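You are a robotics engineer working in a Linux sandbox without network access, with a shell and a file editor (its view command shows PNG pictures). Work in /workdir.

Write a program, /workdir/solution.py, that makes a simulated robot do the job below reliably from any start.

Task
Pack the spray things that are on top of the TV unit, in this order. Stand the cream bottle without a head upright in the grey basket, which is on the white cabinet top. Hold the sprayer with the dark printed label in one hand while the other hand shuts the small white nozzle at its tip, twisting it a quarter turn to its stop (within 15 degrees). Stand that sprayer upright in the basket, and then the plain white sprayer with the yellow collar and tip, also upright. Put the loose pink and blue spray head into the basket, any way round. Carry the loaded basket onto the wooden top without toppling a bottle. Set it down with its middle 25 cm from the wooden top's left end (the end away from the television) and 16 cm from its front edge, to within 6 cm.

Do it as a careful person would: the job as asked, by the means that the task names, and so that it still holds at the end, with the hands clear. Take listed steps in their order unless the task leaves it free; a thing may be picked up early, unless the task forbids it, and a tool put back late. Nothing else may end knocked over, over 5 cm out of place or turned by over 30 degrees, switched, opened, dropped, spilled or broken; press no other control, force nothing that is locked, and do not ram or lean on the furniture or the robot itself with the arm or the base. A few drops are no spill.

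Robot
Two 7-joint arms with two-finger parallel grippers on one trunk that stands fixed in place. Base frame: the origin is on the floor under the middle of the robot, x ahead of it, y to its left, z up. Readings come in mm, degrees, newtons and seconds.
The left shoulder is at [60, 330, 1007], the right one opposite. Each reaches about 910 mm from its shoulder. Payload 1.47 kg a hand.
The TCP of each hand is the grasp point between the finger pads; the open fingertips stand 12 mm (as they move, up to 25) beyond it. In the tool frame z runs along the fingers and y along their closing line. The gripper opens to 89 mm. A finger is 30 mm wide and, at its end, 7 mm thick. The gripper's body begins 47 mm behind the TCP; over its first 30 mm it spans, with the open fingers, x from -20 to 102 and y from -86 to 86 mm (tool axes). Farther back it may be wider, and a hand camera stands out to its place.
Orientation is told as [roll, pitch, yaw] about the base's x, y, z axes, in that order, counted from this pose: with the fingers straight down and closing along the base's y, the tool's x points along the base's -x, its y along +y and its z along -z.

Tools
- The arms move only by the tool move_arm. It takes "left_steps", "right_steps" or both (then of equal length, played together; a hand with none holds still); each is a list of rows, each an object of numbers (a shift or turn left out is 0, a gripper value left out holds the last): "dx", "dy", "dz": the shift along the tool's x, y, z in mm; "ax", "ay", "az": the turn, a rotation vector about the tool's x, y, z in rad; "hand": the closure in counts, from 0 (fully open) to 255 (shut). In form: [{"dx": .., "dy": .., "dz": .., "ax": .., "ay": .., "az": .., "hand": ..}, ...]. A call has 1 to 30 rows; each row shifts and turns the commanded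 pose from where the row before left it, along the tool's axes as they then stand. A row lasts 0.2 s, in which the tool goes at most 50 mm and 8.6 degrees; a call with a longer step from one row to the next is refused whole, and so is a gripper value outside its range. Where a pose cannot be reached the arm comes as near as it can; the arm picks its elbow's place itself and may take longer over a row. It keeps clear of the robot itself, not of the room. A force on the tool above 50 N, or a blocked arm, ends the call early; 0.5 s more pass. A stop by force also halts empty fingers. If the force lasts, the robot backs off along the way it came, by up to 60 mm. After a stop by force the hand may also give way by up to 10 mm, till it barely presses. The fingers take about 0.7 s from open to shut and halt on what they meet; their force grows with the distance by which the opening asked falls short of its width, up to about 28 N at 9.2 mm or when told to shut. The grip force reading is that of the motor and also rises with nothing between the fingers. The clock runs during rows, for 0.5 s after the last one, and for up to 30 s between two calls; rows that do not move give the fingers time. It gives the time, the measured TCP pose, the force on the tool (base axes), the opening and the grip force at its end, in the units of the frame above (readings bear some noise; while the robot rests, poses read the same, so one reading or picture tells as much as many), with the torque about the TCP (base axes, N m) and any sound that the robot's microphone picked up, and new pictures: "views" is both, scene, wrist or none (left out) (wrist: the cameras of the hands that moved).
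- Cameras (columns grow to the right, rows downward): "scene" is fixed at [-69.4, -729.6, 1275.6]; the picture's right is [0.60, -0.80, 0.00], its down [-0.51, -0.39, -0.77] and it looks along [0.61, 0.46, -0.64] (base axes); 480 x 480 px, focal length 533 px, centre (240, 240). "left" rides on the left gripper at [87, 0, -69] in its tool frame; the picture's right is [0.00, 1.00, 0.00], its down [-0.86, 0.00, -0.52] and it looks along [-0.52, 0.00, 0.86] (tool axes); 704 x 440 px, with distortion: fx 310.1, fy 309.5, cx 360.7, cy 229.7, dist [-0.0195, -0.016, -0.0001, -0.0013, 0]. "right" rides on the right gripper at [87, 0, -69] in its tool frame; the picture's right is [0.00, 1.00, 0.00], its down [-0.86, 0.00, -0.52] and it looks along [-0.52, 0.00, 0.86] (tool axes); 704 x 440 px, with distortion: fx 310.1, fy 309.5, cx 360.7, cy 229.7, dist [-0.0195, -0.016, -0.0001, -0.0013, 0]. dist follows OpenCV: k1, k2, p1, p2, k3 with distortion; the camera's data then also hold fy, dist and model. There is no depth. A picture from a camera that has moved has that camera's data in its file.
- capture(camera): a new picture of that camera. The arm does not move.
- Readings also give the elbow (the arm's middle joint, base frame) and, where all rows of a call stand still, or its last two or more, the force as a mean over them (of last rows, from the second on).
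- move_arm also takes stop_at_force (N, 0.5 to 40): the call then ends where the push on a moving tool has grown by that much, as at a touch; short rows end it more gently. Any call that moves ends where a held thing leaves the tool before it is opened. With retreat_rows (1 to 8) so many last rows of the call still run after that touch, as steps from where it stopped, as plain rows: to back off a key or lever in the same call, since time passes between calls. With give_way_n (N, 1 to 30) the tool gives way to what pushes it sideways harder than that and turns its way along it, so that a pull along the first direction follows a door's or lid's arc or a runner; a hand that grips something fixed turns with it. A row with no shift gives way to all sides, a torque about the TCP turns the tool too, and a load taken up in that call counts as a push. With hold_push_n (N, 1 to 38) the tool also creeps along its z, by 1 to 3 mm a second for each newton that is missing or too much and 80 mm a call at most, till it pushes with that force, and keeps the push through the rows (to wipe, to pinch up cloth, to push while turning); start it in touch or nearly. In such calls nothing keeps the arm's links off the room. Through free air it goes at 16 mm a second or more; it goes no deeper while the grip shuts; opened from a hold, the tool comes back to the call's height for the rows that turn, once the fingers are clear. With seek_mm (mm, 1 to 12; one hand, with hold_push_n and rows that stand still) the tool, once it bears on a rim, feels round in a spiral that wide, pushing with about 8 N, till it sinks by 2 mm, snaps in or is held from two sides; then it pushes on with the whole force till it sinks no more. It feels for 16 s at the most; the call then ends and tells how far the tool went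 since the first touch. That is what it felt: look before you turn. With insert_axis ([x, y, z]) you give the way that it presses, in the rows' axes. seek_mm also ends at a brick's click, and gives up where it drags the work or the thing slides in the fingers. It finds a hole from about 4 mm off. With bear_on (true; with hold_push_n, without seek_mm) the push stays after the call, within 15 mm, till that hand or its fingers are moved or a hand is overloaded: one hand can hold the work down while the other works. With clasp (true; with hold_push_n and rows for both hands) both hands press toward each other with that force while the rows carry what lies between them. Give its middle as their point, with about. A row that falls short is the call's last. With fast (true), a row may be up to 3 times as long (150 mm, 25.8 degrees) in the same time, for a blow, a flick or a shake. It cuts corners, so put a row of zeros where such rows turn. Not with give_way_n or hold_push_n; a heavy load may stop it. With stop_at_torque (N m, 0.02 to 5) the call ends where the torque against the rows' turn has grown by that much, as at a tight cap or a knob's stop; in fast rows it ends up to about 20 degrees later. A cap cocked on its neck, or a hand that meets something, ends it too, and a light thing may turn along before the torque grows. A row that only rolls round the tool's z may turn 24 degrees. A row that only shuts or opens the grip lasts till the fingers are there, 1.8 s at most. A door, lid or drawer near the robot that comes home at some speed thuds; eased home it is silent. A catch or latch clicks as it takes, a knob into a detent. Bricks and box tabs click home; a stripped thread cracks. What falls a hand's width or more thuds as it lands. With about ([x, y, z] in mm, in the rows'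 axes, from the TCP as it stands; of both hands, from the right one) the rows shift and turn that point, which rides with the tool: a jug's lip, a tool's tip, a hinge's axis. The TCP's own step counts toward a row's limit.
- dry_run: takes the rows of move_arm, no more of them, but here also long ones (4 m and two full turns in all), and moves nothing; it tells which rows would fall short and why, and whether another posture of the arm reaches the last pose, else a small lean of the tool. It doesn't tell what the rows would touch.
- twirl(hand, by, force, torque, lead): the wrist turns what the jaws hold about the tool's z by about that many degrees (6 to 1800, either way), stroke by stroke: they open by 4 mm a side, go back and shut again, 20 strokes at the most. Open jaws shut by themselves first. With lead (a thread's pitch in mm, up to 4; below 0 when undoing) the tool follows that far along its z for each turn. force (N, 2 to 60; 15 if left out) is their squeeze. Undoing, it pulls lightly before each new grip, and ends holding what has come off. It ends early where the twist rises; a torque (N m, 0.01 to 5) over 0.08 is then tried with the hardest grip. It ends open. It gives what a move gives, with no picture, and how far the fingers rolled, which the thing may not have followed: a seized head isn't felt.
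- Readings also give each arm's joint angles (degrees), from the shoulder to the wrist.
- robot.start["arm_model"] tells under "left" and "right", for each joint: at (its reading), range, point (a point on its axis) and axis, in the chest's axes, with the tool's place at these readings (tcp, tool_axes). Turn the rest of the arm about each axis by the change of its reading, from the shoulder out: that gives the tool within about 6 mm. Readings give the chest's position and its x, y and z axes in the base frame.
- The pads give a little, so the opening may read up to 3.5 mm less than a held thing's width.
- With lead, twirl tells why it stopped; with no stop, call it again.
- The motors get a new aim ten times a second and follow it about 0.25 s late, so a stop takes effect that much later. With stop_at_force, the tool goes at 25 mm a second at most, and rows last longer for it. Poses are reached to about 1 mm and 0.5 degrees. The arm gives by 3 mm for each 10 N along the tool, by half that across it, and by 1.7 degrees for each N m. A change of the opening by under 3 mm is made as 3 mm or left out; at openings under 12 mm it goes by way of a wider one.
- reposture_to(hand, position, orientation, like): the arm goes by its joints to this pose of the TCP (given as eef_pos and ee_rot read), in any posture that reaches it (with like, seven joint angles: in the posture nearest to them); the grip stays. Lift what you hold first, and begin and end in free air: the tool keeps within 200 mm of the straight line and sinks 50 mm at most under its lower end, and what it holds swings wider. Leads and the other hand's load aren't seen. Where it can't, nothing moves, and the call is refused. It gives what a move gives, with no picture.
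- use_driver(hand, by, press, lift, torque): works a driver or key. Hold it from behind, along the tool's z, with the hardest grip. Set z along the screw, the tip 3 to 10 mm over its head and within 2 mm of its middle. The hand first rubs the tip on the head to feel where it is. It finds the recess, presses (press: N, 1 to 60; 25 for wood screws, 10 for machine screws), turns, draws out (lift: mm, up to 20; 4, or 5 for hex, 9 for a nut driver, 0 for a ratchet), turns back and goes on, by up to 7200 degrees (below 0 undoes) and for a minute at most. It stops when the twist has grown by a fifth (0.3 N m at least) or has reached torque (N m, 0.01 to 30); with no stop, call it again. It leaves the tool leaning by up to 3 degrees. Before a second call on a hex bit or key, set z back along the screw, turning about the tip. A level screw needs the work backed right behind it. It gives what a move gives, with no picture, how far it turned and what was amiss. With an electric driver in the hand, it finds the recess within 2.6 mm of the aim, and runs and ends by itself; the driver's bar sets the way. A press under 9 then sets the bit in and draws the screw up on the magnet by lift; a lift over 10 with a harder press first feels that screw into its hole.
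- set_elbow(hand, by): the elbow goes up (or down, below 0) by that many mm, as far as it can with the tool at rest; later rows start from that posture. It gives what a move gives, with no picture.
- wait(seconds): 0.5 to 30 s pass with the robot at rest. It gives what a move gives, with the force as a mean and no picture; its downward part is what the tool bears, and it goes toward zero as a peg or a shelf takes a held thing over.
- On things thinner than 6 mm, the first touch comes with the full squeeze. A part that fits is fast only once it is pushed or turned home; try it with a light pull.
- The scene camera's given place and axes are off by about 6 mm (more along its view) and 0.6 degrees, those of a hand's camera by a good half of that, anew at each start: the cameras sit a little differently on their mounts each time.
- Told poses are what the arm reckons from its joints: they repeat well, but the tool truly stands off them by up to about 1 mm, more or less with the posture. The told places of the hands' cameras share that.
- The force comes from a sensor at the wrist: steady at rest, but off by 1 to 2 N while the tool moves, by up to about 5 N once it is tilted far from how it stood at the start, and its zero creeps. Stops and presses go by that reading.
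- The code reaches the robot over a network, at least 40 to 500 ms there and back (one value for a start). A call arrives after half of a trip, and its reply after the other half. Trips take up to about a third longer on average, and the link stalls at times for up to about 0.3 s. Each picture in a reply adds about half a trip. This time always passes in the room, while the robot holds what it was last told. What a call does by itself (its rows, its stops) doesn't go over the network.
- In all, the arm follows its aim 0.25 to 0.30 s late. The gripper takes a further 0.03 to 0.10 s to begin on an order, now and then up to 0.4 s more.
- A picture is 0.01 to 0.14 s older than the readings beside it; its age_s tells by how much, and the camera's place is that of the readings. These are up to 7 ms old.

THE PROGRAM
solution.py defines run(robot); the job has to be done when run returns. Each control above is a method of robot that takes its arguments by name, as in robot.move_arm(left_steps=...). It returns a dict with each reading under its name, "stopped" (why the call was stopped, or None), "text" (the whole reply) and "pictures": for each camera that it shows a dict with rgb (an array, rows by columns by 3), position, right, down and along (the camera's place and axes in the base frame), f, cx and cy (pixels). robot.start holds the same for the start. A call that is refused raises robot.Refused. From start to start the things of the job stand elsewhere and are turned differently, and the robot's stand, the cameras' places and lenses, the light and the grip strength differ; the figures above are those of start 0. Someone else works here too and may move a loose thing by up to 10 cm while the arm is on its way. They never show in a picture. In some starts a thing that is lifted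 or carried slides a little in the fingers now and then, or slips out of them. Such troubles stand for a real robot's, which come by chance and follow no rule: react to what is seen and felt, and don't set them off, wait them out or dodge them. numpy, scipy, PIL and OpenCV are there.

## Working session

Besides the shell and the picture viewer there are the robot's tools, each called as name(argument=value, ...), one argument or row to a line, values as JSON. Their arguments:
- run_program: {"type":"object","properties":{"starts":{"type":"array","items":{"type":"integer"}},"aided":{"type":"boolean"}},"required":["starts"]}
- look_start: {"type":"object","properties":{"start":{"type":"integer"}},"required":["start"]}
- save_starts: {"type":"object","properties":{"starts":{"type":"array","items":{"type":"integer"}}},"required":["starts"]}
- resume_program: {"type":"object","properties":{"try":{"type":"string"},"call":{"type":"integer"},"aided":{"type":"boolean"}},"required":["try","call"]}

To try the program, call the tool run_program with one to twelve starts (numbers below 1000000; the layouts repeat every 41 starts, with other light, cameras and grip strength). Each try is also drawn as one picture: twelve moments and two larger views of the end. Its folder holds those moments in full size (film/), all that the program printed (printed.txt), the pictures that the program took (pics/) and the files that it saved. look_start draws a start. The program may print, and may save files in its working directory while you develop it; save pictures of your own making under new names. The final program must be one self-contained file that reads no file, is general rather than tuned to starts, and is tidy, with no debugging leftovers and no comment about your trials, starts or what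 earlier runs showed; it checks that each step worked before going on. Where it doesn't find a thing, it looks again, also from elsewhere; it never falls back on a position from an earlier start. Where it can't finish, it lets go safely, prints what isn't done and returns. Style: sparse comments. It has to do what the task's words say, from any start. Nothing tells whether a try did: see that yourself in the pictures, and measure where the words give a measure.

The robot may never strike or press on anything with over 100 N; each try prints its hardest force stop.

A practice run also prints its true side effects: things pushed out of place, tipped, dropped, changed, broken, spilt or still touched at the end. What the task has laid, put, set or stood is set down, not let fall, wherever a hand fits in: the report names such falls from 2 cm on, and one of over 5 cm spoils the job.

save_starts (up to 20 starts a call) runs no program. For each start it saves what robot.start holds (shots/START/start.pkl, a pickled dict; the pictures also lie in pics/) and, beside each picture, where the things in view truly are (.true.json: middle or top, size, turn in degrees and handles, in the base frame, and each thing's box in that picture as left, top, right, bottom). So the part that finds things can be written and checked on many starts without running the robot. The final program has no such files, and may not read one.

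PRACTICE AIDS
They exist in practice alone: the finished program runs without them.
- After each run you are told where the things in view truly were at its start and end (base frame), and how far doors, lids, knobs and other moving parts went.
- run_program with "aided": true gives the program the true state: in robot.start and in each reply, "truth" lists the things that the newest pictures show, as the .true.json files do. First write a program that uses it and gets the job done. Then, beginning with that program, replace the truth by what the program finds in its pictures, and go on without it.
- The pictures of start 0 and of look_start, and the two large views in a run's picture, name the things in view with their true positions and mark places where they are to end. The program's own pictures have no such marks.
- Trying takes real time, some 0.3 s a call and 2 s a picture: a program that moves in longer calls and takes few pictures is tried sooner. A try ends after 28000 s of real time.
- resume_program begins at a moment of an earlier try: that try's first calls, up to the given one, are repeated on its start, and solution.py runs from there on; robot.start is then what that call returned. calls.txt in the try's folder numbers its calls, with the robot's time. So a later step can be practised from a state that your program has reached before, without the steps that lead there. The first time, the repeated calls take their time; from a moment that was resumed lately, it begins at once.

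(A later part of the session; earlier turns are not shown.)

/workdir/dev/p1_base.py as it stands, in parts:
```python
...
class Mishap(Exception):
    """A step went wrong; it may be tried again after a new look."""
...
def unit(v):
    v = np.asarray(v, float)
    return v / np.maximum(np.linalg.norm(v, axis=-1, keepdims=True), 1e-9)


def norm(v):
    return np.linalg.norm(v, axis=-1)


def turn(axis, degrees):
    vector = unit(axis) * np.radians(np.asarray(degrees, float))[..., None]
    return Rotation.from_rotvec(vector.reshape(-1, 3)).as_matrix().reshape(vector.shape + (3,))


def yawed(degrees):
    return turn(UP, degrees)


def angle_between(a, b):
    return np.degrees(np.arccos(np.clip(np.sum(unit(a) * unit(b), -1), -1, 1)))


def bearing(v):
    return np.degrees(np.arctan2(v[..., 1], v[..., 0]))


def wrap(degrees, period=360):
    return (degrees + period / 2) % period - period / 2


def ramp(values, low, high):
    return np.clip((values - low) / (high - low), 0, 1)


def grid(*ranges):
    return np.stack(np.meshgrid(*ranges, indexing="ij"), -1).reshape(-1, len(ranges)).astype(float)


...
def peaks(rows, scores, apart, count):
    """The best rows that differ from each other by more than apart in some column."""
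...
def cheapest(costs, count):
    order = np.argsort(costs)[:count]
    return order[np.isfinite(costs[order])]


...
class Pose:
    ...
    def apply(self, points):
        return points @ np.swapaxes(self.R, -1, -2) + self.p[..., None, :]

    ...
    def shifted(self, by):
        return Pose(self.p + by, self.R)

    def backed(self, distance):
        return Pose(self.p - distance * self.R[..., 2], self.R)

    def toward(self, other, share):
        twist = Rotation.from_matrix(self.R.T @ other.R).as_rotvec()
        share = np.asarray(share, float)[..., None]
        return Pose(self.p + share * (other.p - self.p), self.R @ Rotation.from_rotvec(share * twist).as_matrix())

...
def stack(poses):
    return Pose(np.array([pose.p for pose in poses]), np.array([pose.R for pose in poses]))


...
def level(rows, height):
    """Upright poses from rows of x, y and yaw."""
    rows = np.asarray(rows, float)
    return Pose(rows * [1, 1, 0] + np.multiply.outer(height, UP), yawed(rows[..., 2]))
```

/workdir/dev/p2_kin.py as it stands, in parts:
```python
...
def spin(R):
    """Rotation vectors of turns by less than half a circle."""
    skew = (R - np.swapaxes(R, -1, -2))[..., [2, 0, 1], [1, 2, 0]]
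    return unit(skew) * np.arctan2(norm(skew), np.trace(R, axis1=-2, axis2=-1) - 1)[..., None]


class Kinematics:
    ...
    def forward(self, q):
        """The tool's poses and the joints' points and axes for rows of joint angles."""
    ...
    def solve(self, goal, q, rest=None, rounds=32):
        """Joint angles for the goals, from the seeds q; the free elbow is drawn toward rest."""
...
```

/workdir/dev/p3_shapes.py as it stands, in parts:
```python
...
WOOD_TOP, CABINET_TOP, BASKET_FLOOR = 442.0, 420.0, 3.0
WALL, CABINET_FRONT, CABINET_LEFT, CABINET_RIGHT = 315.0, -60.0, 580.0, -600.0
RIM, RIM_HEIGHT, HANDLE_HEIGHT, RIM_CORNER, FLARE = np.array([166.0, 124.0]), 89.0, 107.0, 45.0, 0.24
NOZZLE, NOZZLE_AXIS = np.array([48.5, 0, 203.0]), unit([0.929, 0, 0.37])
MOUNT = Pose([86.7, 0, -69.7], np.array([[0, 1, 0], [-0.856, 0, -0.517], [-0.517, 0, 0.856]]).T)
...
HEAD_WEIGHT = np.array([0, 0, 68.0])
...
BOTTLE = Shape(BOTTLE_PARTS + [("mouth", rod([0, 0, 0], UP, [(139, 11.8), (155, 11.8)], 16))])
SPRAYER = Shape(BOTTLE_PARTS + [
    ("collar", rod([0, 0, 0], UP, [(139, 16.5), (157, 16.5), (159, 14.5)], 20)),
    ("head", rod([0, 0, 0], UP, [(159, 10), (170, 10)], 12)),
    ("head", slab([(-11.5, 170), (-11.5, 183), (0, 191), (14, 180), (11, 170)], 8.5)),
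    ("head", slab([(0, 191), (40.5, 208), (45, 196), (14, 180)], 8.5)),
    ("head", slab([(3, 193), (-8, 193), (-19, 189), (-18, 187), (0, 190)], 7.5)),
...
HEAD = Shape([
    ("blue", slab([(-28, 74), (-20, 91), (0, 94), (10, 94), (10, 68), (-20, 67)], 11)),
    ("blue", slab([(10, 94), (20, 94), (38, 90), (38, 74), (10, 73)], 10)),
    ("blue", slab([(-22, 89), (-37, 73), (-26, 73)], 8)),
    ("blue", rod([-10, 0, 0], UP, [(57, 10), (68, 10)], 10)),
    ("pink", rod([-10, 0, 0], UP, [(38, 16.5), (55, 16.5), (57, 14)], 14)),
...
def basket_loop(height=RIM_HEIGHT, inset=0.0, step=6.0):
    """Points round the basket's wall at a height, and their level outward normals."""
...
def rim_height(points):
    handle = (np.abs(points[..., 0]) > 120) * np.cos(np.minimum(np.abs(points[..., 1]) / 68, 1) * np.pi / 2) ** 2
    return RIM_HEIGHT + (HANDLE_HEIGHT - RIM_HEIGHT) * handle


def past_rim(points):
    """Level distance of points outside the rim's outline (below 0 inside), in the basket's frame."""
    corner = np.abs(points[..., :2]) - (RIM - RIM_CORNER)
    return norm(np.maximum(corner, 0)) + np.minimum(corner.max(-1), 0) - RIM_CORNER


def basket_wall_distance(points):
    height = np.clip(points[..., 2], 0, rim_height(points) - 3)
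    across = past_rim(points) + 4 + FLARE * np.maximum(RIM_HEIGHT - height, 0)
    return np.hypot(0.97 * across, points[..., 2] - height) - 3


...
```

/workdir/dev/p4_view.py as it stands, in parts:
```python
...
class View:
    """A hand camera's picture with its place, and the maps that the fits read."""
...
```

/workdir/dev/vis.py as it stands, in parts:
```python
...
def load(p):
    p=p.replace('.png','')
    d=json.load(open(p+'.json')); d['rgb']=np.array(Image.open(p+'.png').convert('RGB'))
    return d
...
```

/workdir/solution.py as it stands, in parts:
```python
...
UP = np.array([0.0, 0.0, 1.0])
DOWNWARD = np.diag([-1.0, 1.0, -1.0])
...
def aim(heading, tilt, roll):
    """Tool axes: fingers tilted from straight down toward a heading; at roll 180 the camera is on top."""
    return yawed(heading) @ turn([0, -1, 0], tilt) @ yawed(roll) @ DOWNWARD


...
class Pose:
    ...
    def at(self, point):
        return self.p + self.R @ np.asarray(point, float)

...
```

```bash
cd /workdir; python3 - <<'EOF'
s=open('dev/p3_shapes.py').read()
s=s[:s.index('def basket_wall_distance')]+'''class Basket:
    rim, outward = basket_loop(step=15)
    rim[:, 2] = rim_height(rim)
    skin = corners = np.r_[rim, basket_loop(0, 4, step=25)[0]]

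    @staticmethod
    def distance(points):
        beyond, height = past_rim(points), np.clip(points[..., 2], 0, rim_height(points) - 3)
        across = beyond + 4 + FLARE * np.maximum(RIM_HEIGHT - height, 0)
        return np.hypot(0.97 * across, points[..., 2] - height) - 3


CREAM, LABELLED, PLAIN = "the cream bottle", "the labelled sprayer", "the plain sprayer"
SPRAY_HEAD, BASKET = "the pink and blue spray head", "the basket"
BOTTLES = (CREAM, LABELLED, PLAIN)
SHAPES = {CREAM: BOTTLE, LABELLED: SPRAYER, PLAIN: SPRAYER, SPRAY_HEAD: HEAD, BASKET: Basket}
'''
s=s.replace("WALL, CABINET_FRONT, CABINET_LEFT, CABINET_RIGHT = 315.0, -60.0, 580.0, -600.0","WALL, CABINET_FRONT, CABINET_LEFT, CABINET_RIGHT = 315.0, -60.0, 589.0, -591.0")
open('dev/p3_shapes.py','w').write(s)
EOF
cat > dev/p6_scene.py <<'EOF'


# ---------------------------------------------------------------- clearance

FAR = 3000
FURNITURE = {
    "wall": ((WALL, -FAR, 0), (FAR, FAR, FAR)),
    "cabinet": ((CABINET_FRONT, -FAR, 0), (WALL, CABINET_LEFT, CABINET_TOP - 3)),
    "wood": ((0, -FAR, 0), (WALL, 0, WOOD_TOP - 3)),
    "switches": ((WALL - 26, 35, 578), (FAR, 190, 676)),
    "television": ((170, -FAR, 0), (FAR, -570, 915)),
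    "television foot": ((55, -FAR, 0), (FAR, -645, 500)),
    "cloth": ((175, 360, 0), (FAR, 520, 450)),
}
UNSEEN = ((0, -600, 0), (FAR, 500, 660))
ROBOT = [((-FAR, -FAR, 660), (175, FAR, 745)), ((-FAR, 240, 660), (145, 420, 1080)), ((-FAR, -420, 660), (145, -240, 1080))]
ABOVE_THINGS = WOOD_TOP + 230


def box_distance(points, low, high):
    beyond = np.maximum(np.array(low) - points, points - np.array(high))
    return norm(np.maximum(beyond, 0)) + np.minimum(beyond.max(-1), 0)


def fingertip(opening):
    return 25 - 13 * (opening / 89) ** 2


def hand_spheres(opening, closing_to=None):
    """Spheres round a hand in its tool frame, as rows of x, y, z and radius."""
    half, tip = opening / 2, fingertip(opening if closing_to is None else closing_to)
    knuckle = [np.interp(opening, [0, 37, 89], place) for place in ([41, 58, 76], [-40, -50, -70])]
    side = [(x, half + 6.5, tip - back, 6.5) for x in (-9, 0, 9) for back in (6, 18, 30)]
    side += [(x, y, z, 11) for x in (-7, 7) for y, z in ((half + 15, tip - 45), knuckle)]
    side += [(0, 30, -78, 23), (0, 27, -105, 27), (0, 14, -140, 38)]
    middle = [(0, 0, -78, 23), (0, 0, -185, 46), (0, 0, -235, 50), (-45, 0, -150, 27),
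              (86, 0, -73, 24), (62, 0, -95, 15), (40, 0, -115, 15)]
    return np.r_[side, np.array(side) * [1, -1, 1, 1], middle]


def padded(points, radius):
    return np.c_[points, np.full(len(points), radius)]


def placed(poses, spheres):
    centres = poses.apply(spheres[:, :3])
    return np.concatenate([centres, np.broadcast_to(spheres[:, 3:], centres.shape[:-1] + (1,))], -1)


def crowding(gap, least=2.5, ample=22):
    return np.where(gap < least, np.inf, (np.maximum(ample - gap, 0) / 11) ** 2)


class Scene:
    """Where the room and the loose things are believed to be."""

    def __init__(self):
        self.room = None
        self.poses = {}
        self.furniture = dict(FURNITURE, unseen=UNSEEN)

    def distance(self, points, skip=()):
        local = self.room.local(points)
        fields = [box_distance(local, *box) for name, box in self.furniture.items() if name not in skip]
        fields += [box_distance(points, *box) for box in ROBOT]
        fields += [SHAPES[name].distance(pose.local(points)) for name, pose in self.poses.items() if name not in skip]
        return np.min(fields, 0)

    def gap(self, spheres, skip=()):
        return (self.distance(spheres[..., :3], skip) - spheres[..., 3]).min(-1)

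    def hides(self, eye, points, skip=()):
        """Whether something stands between an eye and each point."""
        way = unit(eye - points)[..., None, :] * np.arange(12, 260, 7.0)[:, None]
        return self.distance(points[..., None, :] + way, (*skip, "unseen", "switches")).min(-1) < 1

    def over_basket(self, points, inset=15):
        if BASKET not in self.poses:
            return np.zeros(np.shape(points)[:-1], bool)
        return past_rim(self.poses[BASKET].local(points)) < -inset

    def top(self, points):
        """The height of the furniture under points."""
        local = self.room.local(points)
        return np.where((local[..., 0] > 0) & (local[..., 1] < 0), WOOD_TOP, CABINET_TOP)

    def ground(self, points):
        floor = self.poses[BASKET].p[2] + BASKET_FLOOR if BASKET in self.poses else 0
        return np.where(self.over_basket(points), floor, self.top(points))

    def packed(self, name):
        pose = self.poses[name]
        if name == SPRAY_HEAD:
            middle = pose.at([0, 0, 0])
            return self.over_basket(middle, 5) and self.over_basket(pose.at(HEAD_WEIGHT)) \
                and pose.at(HEAD_WEIGHT)[2] < self.ground(middle) + RIM_HEIGHT
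        return self.over_basket(pose.p, 45) and pose.tilt < 12

    def move_basket(self, pose):
        if BASKET in self.poses:
            change = pose @ self.poses[BASKET].inverse
            for name in self.contents():
                self.poses[name] = change @ self.poses[name]
        self.poses[BASKET] = pose

    def contents(self):
        return [name for name, pose in self.poses.items()
                if name != BASKET and self.over_basket(pose.at(HEAD_WEIGHT if name == SPRAY_HEAD else 50 * UP))]
EOF
cat > dev/p7_arm.py <<'EOF'


# ---------------------------------------------------------------- arms

OPEN = 88.9
SIGHT = MOUNT.R @ unit([0, -0.12, 1])


@dataclass
class Load:
    name: str
    hold: Pose
    width: float
    spheres: np.ndarray


class Arm:
    def __init__(self, robot, readings, scene, side):
        self.robot, self.readings, self.scene, self.side = robot, readings, scene, side
        chest = Pose(readings["chest position"], np.array(readings["chest axes"]).T)
        self.kinematics = Kinematics(readings["arm_model"][side], chest)
        self.other = self.load = None
        self.mount_shift = np.zeros(3)

    def read(self, name):
        return np.array(self.readings[f"{self.side}_{name}"], float)

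    @property
    def pose(self):
        return Pose(self.read("eef_pos"), Rotation.from_euler("xyz", self.read("ee_rot"), True).as_matrix() @ DOWNWARD)

    @property
    def opening(self):
        return float(self.read("opening"))

    def call(self, control, **arguments):
        try:
            reply = getattr(self.robot, control)(**arguments)
        except self.robot.Refused as refusal:
            raise Mishap(f"the {self.side} arm was refused a move: {refusal}") from None
        self.readings.update(reply)
        return reply

    def links(self, q):
        """The tool's poses, and spheres round the forearm and wrist."""
        tool, points, axes = self.kinematics.forward(np.atleast_2d(q))
        wrist = points[:, 4:5]
        centres = np.concatenate([wrist - axes[:, 4:5] * np.array([90, 170, 250, 330.0])[:, None], points[:, 3:4],
                                  wrist + axes[:, 5:6] * np.array([-40, 40.0])[:, None]], 1)
        return tool, np.concatenate([centres, np.full(centres.shape[:2] + (1,), 64.0)], -1)

    def body(self, q):
        tool, links = self.links(q)
        spheres = hand_spheres(self.opening)
        if self.load:
            spheres = np.r_[spheres, placed(self.load.hold, self.load.spheres)]
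        return tool, np.concatenate([placed(tool, spheres), links], 1)

    def gap(self, q):
        tool, body = self.body(q)
        other = self.other.body(self.other.read("joint angles"))[1][0]
        apart = (cdist(body[..., :3].reshape(-1, 3), other[:, :3]) - other[:, 3]).min(1).reshape(body.shape[:2])
        return tool, np.minimum(self.scene.gap(body), (apart - body[..., 3]).min(1))

    def assess(self, stops, spheres, costs=0.0, skip=(), limit=120):
        """For each row of tool poses in stops, the cost of passing through them and the posture at the first."""
        costs = costs + np.zeros(len(stops[0]))
        for stop in stops:
            wrist = stop.backed(247).p
            costs[(norm(wrist - self.kinematics.shoulder) > 725) | (wrist[:, 0] < 200) | (stop.tilt < 100)] = np.inf
        chosen, gap = cheapest(costs, 2500), np.inf
        for stop in stops:
            gap = np.minimum(gap, self.scene.gap(placed(stop[chosen], spheres), skip))
            chosen, gap = chosen[gap > 0], gap[gap > 0]
        reach = np.max([norm(stop[chosen].backed(247).p - self.kinematics.shoulder) for stop in stops], 0)
        costs[chosen] += crowding(gap)
        chosen = chosen[cheapest(costs[chosen] + 4 * ramp(reach, 630, 725) ** 2, limit)]
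        total, postures = np.full(len(costs), np.inf), np.zeros((len(costs), 7))
        if len(chosen):
            q, strain = self.kinematics.postures(stops[0][chosen])
            postures[chosen] = q
            for stop in stops:
                q, reached = self.kinematics.solve(stop[chosen], q, rounds=14)
                cramped = self.kinematics.strain(q) + crowding(self.scene.gap(self.links(q)[1]))
                strain = np.maximum(strain, np.where(reached, cramped, np.inf))
            total[chosen] = costs[chosen] + strain
        return total, postures

    def leg_is_clear(self, start, end):
        shares = np.linspace(0, 1, 6 + int(np.abs(end - start).max() / 2.5))
        tool, gap = self.gap(start + shares[:, None] * (end - start))
        gone = np.r_[0, np.cumsum(norm(np.diff(tool.p, axis=0)))]
        needed = np.minimum(22, np.minimum(gap[0] + 0.1 * gone, gap[-1] + 0.1 * (gone[-1] - gone)) - 3)
        astray = norm(tool.p - (tool.p[0] + shares[:, None] * (tool.p[-1] - tool.p[0]))).max()
        tipped = angle_between(tool.R @ tool.R[0, 2], UP)
        return (gap >= needed).all() and astray < 160 and tool.p[:, 2].min() > tool.p[[0, -1], 2].min() - 40 \
            and (not self.load or tipped.max() < tipped[-1] + 25)

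    def route(self, end):
        """Postures that lead to the given one with every leg clear of the room and the other arm."""
        start = self.read("joint angles")
        if self.leg_is_clear(start, end):
            return [end]
        ends = self.links([start, end])[0]
        rows = grid([0, 0.25, 0.5, 0.75, 1], [10, 70, 140, 220], [0, 1])
        seeds = start + rows[:, :1] * (end - start)
        places = ends.p[0] + rows[:, :1] * (ends.p[1] - ends.p[0]) + rows[:, 1:2] * UP
        places += 90 * rows[:, 2:] * unit((self.kinematics.shoulder - places) * [1, 1, 0])
        vias, reached = self.kinematics.solve(Pose(places, self.links(seeds)[0].R), seeds, rest=np.zeros(7))
        nodes = np.r_[[start, end], vias[reached & (self.gap(vias)[1] > 22) & (self.kinematics.strain(vias) < 5)]]
        lengths = cdist(nodes, nodes) + 100
        while True:
            before = dijkstra(lengths, indices=1, return_predecessors=True)[1]
            if before[0] < 0:
                raise Mishap(f"the {self.side} arm has no clear way")
            path = [0]
            while path[-1] != 1:
                path.append(before[path[-1]])
            blocked = next((leg for leg in itertools.pairwise(path) if not self.leg_is_clear(*nodes[list(leg)])), None)
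            if blocked is None:
                return nodes[path[1:]]
            lengths[blocked] = lengths[blocked[::-1]] = 0

    def travel(self, goal, posture):
        distance, angle = self.pose.gap(goal)
        if distance < 35 and angle < 12 and np.abs(posture - self.read("joint angles")).max() < 20:
            return self.glide(goal)
        for _ in range(3):
            route = self.route(posture)
            for q, tool in zip(route, [*self.links(route)[0][:-1], goal]):
                angles = Rotation.from_matrix(tool.R @ DOWNWARD).as_euler("xyz", True)
                stopped = self.call("reposture_to", hand=self.side, position=tool.p.tolist(),
                                    orientation=angles.tolist(), like=q.tolist())["stopped"]
                self.check_grip()
                if stopped:
                    raise Mishap(f"the {self.side} arm was stopped: {stopped}")
                if np.abs(q - self.read("joint angles")).max() > 15:
                    break
            if self.is_at(goal):
                return None
        raise Mishap(f"the {self.side} arm did not arrive")

    def is_at(self, goal):
        distance, angle = self.pose.gap(goal)
        return distance < 6 and angle < 3

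    def rows(self, waypoints, step):
        rows = []
        for start, end in itertools.pairwise([self.pose, *waypoints]):
            distance, angle = start.gap(end)
            count = max(1, int(np.ceil(max(distance / step, angle / 8))))
            for a, b in itertools.pairwise(start.toward(end, np.arange(count + 1) / count)):
                change = a.inverse @ b
                rows.append(dict(zip(("dx", "dy", "dz", "ax", "ay", "az"), [*change.p.tolist(), *spin(change.R).tolist()])))
        return rows

    def glide(self, *waypoints, step=35, **stops):
        """Moves the tool along straight lines; tells whether a touch ended the move."""
        rows = self.rows(waypoints, step)
        for first in range(0, len(rows), 30):
            stopped = self.call("move_arm", **{f"{self.side}_steps": rows[first:first + 30]}, **stops)["stopped"]
            self.check_grip()
            if stopped and stops:
                return True
            if stopped:
                raise Mishap(f"the {self.side} arm was stopped: {stopped}")
        if not self.is_at(waypoints[-1]):
            raise Mishap(f"the {self.side} arm fell short")
        return False

    def grip(self, opening):
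        if opening == 0 or abs(self.opening - opening) > 3:
            self.call("move_arm", **{f"{self.side}_steps": [{"hand": round(255 * (1 - opening / OPEN))}]})

    def take(self, name):
        """Counts a thing of the scene as held, with the basket what is in it."""
        pose = self.scene.poses[name]
        riders = self.scene.contents() if name == BASKET else []
        points = [(pose.inverse @ self.scene.poses[each]).apply(SHAPES[each].skin[::2]) for each in (name, *riders)]
        self.load = Load(name, self.pose.inverse @ pose, self.opening, padded(np.concatenate(points), 2))
        if name != BASKET:
            del self.scene.poses[name]

    def unload(self):
        load, self.load = self.load, None
        if load.name == BASKET:
            self.scene.move_basket(self.pose @ load.hold)
        else:
            self.scene.poses[load.name] = self.pose @ load.hold

    def check_grip(self):
        if self.load and self.opening < min(0.45 * self.load.width, 8):
            name = self.load.name
            self.unload()
            raise Mishap(f"{name} slipped out of the {self.side} hand")

    def view(self, picture):
        told = View(picture).pose @ MOUNT.inverse
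        half, tip = self.opening / 2, fingertip(self.opening)
        finger = np.array([(x, y, z) for x in (-18, 19) for y, z in (
            (half - 2, tip + 2), (half + 11, tip + 2), (half + 22, -25), (half + 45, -50), (half - 8, -50))])
        view = View(picture, self.mount_shift, [told.apply(finger), told.apply(finger * [1, -1, 1])])
        view.tool = told
        return view

    def look(self):
        return self.view(self.call("capture", camera=self.side)["pictures"][self.side])

    def viewpoint(self, target, distance, earlier=(), skip=()):
        """A free pose and posture from which the camera sees a point, from another side than the earlier views."""
        heading = bearing(target - self.kinematics.shoulder)
        axes = aim(*grid(heading + np.arange(-75, 76, 25), [0, 15, 30, 45, 60], [0, 90, 180, 270]).T)
        sight = axes @ SIGHT
        eyes = target - distance * sight
        costs = (angle_between(sight, -UP) / 28) ** 2 + norm(eyes - self.pose.at(MOUNT.p)) / 600
        around = target + grid([-30, 0, 30], [-30, 0, 30], [8])
        costs += 5 * self.scene.hides(eyes[:, None], around, skip).mean(1)
        for view in earlier:
            costs += 4 * (1 - ramp(angle_between(sight, target - view.pose.p), 10, 35))
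        tools = Pose(eyes - axes @ MOUNT.p, axes)
        costs[tools.backed(-25).p[:, 2] < ABOVE_THINGS] = np.inf
        costs, postures = self.assess([tools], hand_spheres(OPEN) + [0, 0, 0, 15], costs, limit=40)
        costs += np.abs(postures - self.read("joint angles")).max(1) / 120
        best = np.argmin(costs)
        return costs[best], tools[best], postures[best]

    def park(self):
        side = np.sign(self.kinematics.shoulder[1])
        home = Pose([390, 420 * side, 860], aim(15 * side, 10, 180))
        if self.pose.gap(home)[0] > 40:
            self.travel(home, self.kinematics.postures(stack([home]))[0][0])
EOF
cat > dev/p8_plan.py <<'EOF'


# ---------------------------------------------------------------- planning

STANDOFF = 75
SLOTS = np.array([[-85, 42, 0], [0, -42, 0], [85, 42, 0]])
TWIST_STROKE = 115


class Grips:
    """Tool poses on a shape that close to one width, each with the way in that leaves the shape untouched."""

    def __init__(self, shape, tools, costs, width, opening, ways=None):
        ways = tools.R[..., 2] if ways is None else ways
        self.width, self.opening, self.spheres = width, opening, hand_spheres(opening, width)
        gap = np.min([(shape.distance(tools.shifted(-back * ways).apply(self.spheres[:, :3])) - self.spheres[:, 3]).min(1)
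                      for back in range(0, STANDOFF, 12)], 0)
        costs = costs + crowding(gap, 1.5, 8)
        free = np.isfinite(costs)
        self.tools, self.ways, self.costs = tools[free], ways[free], costs[free]

    def stops(self, things, index, name):
        """From hovering to the grip on a thing and up to carrying height with it; reversed, they set it down."""
        tools = things @ self.tools[index]
        way = (things.R @ self.ways[index][..., None])[..., 0]
        near = tools.shifted(-STANDOFF * way)
        hover = near.shifted(np.maximum(ABOVE_THINGS - near.backed(-25).p[..., 2:], 0) * UP)
        lift = (carrying_height(name) - things.apply(SHAPES[name].corners[::3])[..., 2].min(-1))[..., None] * UP
        return [hover, near, tools.shifted(-STANDOFF / 2 * way), tools, tools.shifted(0.3 * lift), tools.shifted(lift)]


def carrying_height(name):
    return CABINET_TOP + (235 if name == SPRAY_HEAD else HANDLE_HEIGHT + 38)


def neck_grips(shape):
    heading, tilt = grid(np.arange(0, 360, 15), [25, 35, 45, 55, 70, 85]).T
    tools = Pose(130 * UP, aim(heading, tilt, 180)).backed(4)
    if shape is BOTTLE:
        return Grips(shape, tools, ((tilt - 38) / 25) ** 2, 37, 66)
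    # A sprayer's head would hook the fingers on a slanting way out.
    return Grips(shape, tools, 2 + ((tilt - 42) / 25) ** 2, 37, 66, unit(tools.R[..., 2] * [1, 1, 0]))


def barrel_grips():
    """Grips on the flat sides of a sprayer's head, from behind, with the fingertips clear of its round stem."""
    tilt = np.arange(12.0, 45, 6)
    axes = aim(0, tilt, 180)
    tools = Pose([11, 0, 169] + axes @ [15, 0, -fingertip(17)], axes)
    return Grips(SPRAYER, tools, ((tilt - 28) / 20) ** 2, 17, 52)


def round_grips(places, leans, depths, width, opening, extra):
    """Grips across a round part of the loose head, leaning from its axis by the given angles."""
    place, heading, lean, roll, depth = grid(range(len(places)), np.arange(0, 360, 30), leans, [0, 180], depths).T
    axes = turn([1, 0, 0], 180) @ aim(heading, lean, roll)
    tools = Pose(np.array(places)[place.astype(int)], axes).backed(fingertip(width) - depth)
    return Grips(HEAD, tools, extra + (max(depths) - depth) / 15 + (lean < 30) / 2, width, opening)


def rim_grips():
    straight = (np.abs(Basket.outward).max(1) > 0.999) & (Basket.rim[:, 2] < RIM_HEIGHT + 1) | \
        (np.abs(Basket.rim[:, 1]) < 10)
    index, flip, lean, depth = grid(np.flatnonzero(straight), [-1, 1], [-30, -15, 0, 15, 30], [38, 50]).T
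    rim, outward = Basket.rim[index.astype(int)], Basket.outward[index.astype(int)]
    down = unit(-UP - FLARE * outward)
    across = unit(outward - FLARE * UP) * flip[:, None]
    axes = np.stack([np.cross(across, down), across, down], -1) @ turn([0, 1, 0], lean)
    tools = Pose(rim - 4 * outward, axes).backed(fingertip(3) - depth)
    return Grips(Basket, tools, (norm(rim[:, :2]) - RIM[1]) / 15 + (lean / 30) ** 2 + (50 - depth) / 15, 3.2, 30)


def all_grips():
    sprayer = [barrel_grips(), neck_grips(SPRAYER)]
    tube = [(-10, 0, 12), (-11, 0, -15), (-14, 0, -45), (-18, 0, -72)]
    head = [round_grips(tube, [18, 32, 46, 60, 75, 90, 110], [8, 17], 4.4, 40, 0),
            round_grips([(-10, 0, 47)], [45, 60, 75, 90, 110], [8, 16], 33, 58, 0.5)]
    return {CREAM: [neck_grips(BOTTLE)], LABELLED: sprayer, PLAIN: sprayer, SPRAY_HEAD: head, BASKET: [rim_grips()]}


def settled(scene, name, poses):
    """The poses raised or lowered till the thing touches the ground, and the cost of lowering it there."""
    shape = SHAPES[name]
    lowest = poses.apply(shape.corners)[..., 2].min(-1)
    poses = poses.shifted((scene.ground(poses.p) - lowest)[:, None] * UP)
    gap = np.min([scene.gap(placed(poses.shifted(rise * UP), padded(shape.skin, 0)), (name, "wood", "cabinet"))
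                  for rise in (0, 45, 90, 135)], 0)
    return poses, crowding(gap, 2, 10)


def bottle_places(scene, name, shoulder):
    """Upright poses in the basket. Three bottles stand in a zigzag that leaves the middle of the near side free."""
    basket = scene.poses[BASKET]
    inside = basket.local(np.array([scene.poses[each].p for each in scene.contents() if each in BOTTLES and each != name]
                                   ).reshape(-1, 3)) * [1, 1, 0]
    spots = grid(np.linspace(-85, 85, 13), np.linspace(-42, 42, 7), [0])
    costs = np.full(len(spots), np.inf)
    for slots in (SLOTS, -SLOTS):
        free = slots[cdist(slots, inside).min(1, initial=FAR) > 80]
        pattern = 6 * (3 - len(inside) - len(free)) + 3 * (basket.R @ slots.sum(0) @ [1, 0.6, 0] > 0)
        for slot in free:
            nearness = (norm(basket.apply(free) - shoulder).max() - norm(basket.at(slot) - shoulder)) / 50
            costs = np.minimum(costs, pattern + nearness + norm(spots - slot) / 10)
    costs = np.where(cdist(spots, inside).min(1, initial=FAR) > 97, np.minimum(costs, 20), np.inf)
    index, yaw = grid(cheapest(costs, 8), np.arange(0, 360, 15)).T
    poses, extra = settled(scene, name, Pose(basket.apply(spots[index.astype(int)]), yawed(yaw)))
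    return poses, costs[index.astype(int)] + extra


def head_attitudes():
    """Turns of the loose head with its tube up, slanting or level, and what each costs."""
    rows = np.r_[grid([0], [0], np.arange(0, 360, 30)), grid(np.arange(0, 360, 45), [25, 50], np.arange(0, 360, 45)),
                 grid(np.arange(0, 360, 15), [88], [90, 270])]
    return aim(rows[:, 0], rows[:, 1], rows[:, 2]), np.minimum(rows[:, 1], 50) / 40


def head_places(scene):
    """Poses of the loose head in the roomiest corners of the basket."""
    floor = scene.poses[BASKET].apply(grid(np.arange(-110, 111, 10), np.arange(-70, 71, 10), [30]))
    spots = peaks(floor, scene.distance(floor, (SPRAY_HEAD, "wood", "cabinet")), [35, 35, 1], 4)
    axes, costs = head_attitudes()
    spot, turned = grid(range(len(spots)), range(len(axes))).astype(int).T
    poses = Pose(spots[spot] - axes[turned] @ [5, 0, 60], axes[turned])
    inside = scene.over_basket(poses.p, 30)
    poses, extra = settled(scene, SPRAY_HEAD, poses[inside])
    return poses, costs[turned[inside]] + extra


def free_places(scene, name):
    """Poses on the wooden top where a thing can rest to be gripped anew."""
    spots = scene.room.apply(grid([90, 140, 190], np.arange(-100, -500, -50), [WOOD_TOP + 60]))
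    room = np.minimum(scene.distance(spots, (name, "wood", "cabinet")), 130)
    spots = peaks(spots, room + spots[:, 1] / 20, [60, 60, 1], 3)
    axes = yawed(np.arange(0, 360, 15))
    costs = angle_between(axes[..., 0], [0, 1, 0]) / 60 * (name != CREAM)
    if name == SPRAY_HEAD:
        axes, costs = head_attitudes()
    spot, turned = grid(range(len(spots)), range(len(axes))).astype(int).T
    poses, extra = settled(scene, name, Pose(spots[spot], axes[turned]))
    return poses, costs[turned] + extra


@dataclass
class Plan:
    cost: float = np.inf
    arm: Arm = None
    grips: Grips = None
    index: int = 0
    goal: Pose = None
    posture: np.ndarray = None


def best_plan(plans):
    return min(plans, key=lambda plan: plan.cost, default=Plan())


def plan_transfer(arms, name, families, goals, goal_costs):
    """The best grip with which an arm can take a thing and set it down at one of the goals."""
    picks, best = [], Plan()
    for arm, grips in itertools.product(arms, families):
        stops = grips.stops(arm.scene.poses[name], np.arange(len(grips.tools)), name)
        picks.append((*arm.assess(stops, grips.spheres, grips.costs, (name,)), arm, grips))
    for costs, postures, arm, grips in sorted(picks, key=lambda pick: pick[0].min()):
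        index, goal = grid(cheapest(costs, 40), cheapest(goal_costs, 300)).astype(int).T
        if len(index) and costs.min() + goal_costs.min() < best.cost:
            total, _ = arm.assess(grips.stops(goals[goal], index, name)[::-1], grips.spheres,
                                  costs[index] + goal_costs[goal], (name,))
            k = np.argmin(total)
            best = best_plan([best, Plan(total[k], arm, grips, index[k], goals[goal[k]], postures[index[k]])])
    return best


def plan_placing(arm, grips, goals, goal_costs):
    usable = cheapest(goal_costs, 300)
    if not len(usable):
        return Plan()
    stops = grips.stops(goals[usable], np.zeros(len(usable), int), arm.load.name)[::-1]
    costs, postures = arm.assess(stops, grips.spheres, goal_costs[usable])
    k = np.argmin(costs)
    return Plan(costs[k], arm, grips, 0, goals[usable[k]], postures[k])


def nozzle_tool(roll, back=0.0):
    """The pose on a sprayer of the tool whose fingertips pinch the nozzle."""
    axes = aim(180, angle_between(NOZZLE_AXIS, UP), 180) @ yawed(roll)
    return Pose(NOZZLE, axes).backed(fingertip(14.5) - 5 + back)


def plan_twist(holder):
    """Where one hand holds the sprayer, and how the other is rolled when it begins to twist."""
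    scene, helper, hold = holder.scene, holder.other, holder.load.hold
    side = np.sign(helper.kinematics.shoulder[1])
    stations = scene.room @ level(grid([30, 80, 130], [-60, -140, -220], side * np.array([50, 70, 90, 110])), WOOD_TOP + 45)
    costs = crowding(scene.gap(placed(stations, holder.load.spheres)), 15, 35)
    costs, postures = holder.assess([stations @ hold.inverse], hand_spheres(holder.opening), costs)
    rolls, hand = np.arange(-180, 180, 15), hand_spheres(32, 14.5)
    own, turning = placed(hold.inverse, hand_spheres(holder.opening)), []
    for roll in rolls:
        swept = placed(nozzle_tool(roll + np.linspace(0, TWIST_STROKE, 9)), hand).reshape(-1, 4)
        turning.append((cdist(swept[:, :3], own[:, :3]) - swept[:, 3:] - own[:, 3]).min())
    station, roll = grid(range(len(stations)), range(len(rolls))).astype(int).T
    stops = [stations[station] @ nozzle_tool(rolls[roll] + by, back)
             for by, back in ((0, 60), (0, 0), (TWIST_STROKE / 2, 0), (TWIST_STROKE, 0), (TWIST_STROKE, 60))]
    total, second = helper.assess(stops, hand, costs[station] + crowding(np.array(turning), 1, 15)[roll], limit=250)
    k = np.argmin(total)
    if not np.isfinite(total[k]):
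        raise Mishap("the hands cannot meet at the nozzle")
    return stations[station[k]], postures[station[k]], rolls[roll[k]], second[k]


def basket_path(scene, start, goal):
    """Level poses of the basket from where it stands to a goal, just above the tops and clear of the wall."""
    first, last = scene.room.inverse @ start, scene.room.inverse @ goal
    share = np.linspace(0, 1, 13)
    yaws = bearing(first.R[:, 0]) + wrap(bearing(last.R[:, 0]) - bearing(first.R[:, 0])) * ramp(share, 0.2, 0.9)
    places = first.p + ramp(share, 0.1, 1)[:, None] * (last.p - first.p)
    places[:, 2] = max(first.p[2], last.p[2]) + 24
    deepest = WALL - 35 - (Basket.rim @ yawed(yaws)[:, 0].T).max(0)
    places[1:-1, 0] = np.minimum(places[1:-1, 0], deepest[1:-1])
    return scene.room @ Pose(places, yawed(yaws))


def plan_carry(arms, grips, goals):
    """The best grip on the rim with which one arm can carry the basket to one of the goals."""
    scene, plans = arms[0].scene, []
    start, riders = scene.poses[BASKET], (BASKET, *scene.contents())
    index = np.arange(len(grips.tools))
    hover, near, _, tools = grips.stops(start, index, BASKET)[:4]
    costs = grips.costs + crowding(np.min([scene.gap(placed(stop, grips.spheres), (BASKET,)) for stop in (
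        hover, near, tools.backed(50), tools.backed(25), tools)], 0))
    for arm, goal in itertools.product(arms, goals):
        path = basket_path(scene, start, goal)
        extra = abs(wrap(bearing(goal.R[:, 0]) - bearing(start.R[:, 0]))) / 90 \
            + crowding(scene.gap(placed(path[1:], padded(Basket.skin, 0)), riders).min(), 5, 15)
        stops = [hover, tools, *(pose @ grips.tools for pose in path[::2]), *grips.stops(goal, index, BASKET)[3::-3]]
        total, postures = arm.assess(stops, grips.spheres, costs + extra, riders, limit=60)
        k = np.argmin(total)
        plans.append(Plan(total[k], arm, grips, k, goal, postures[k]))
    return best_plan(plans)
EOF
```

```text
(no output)
```

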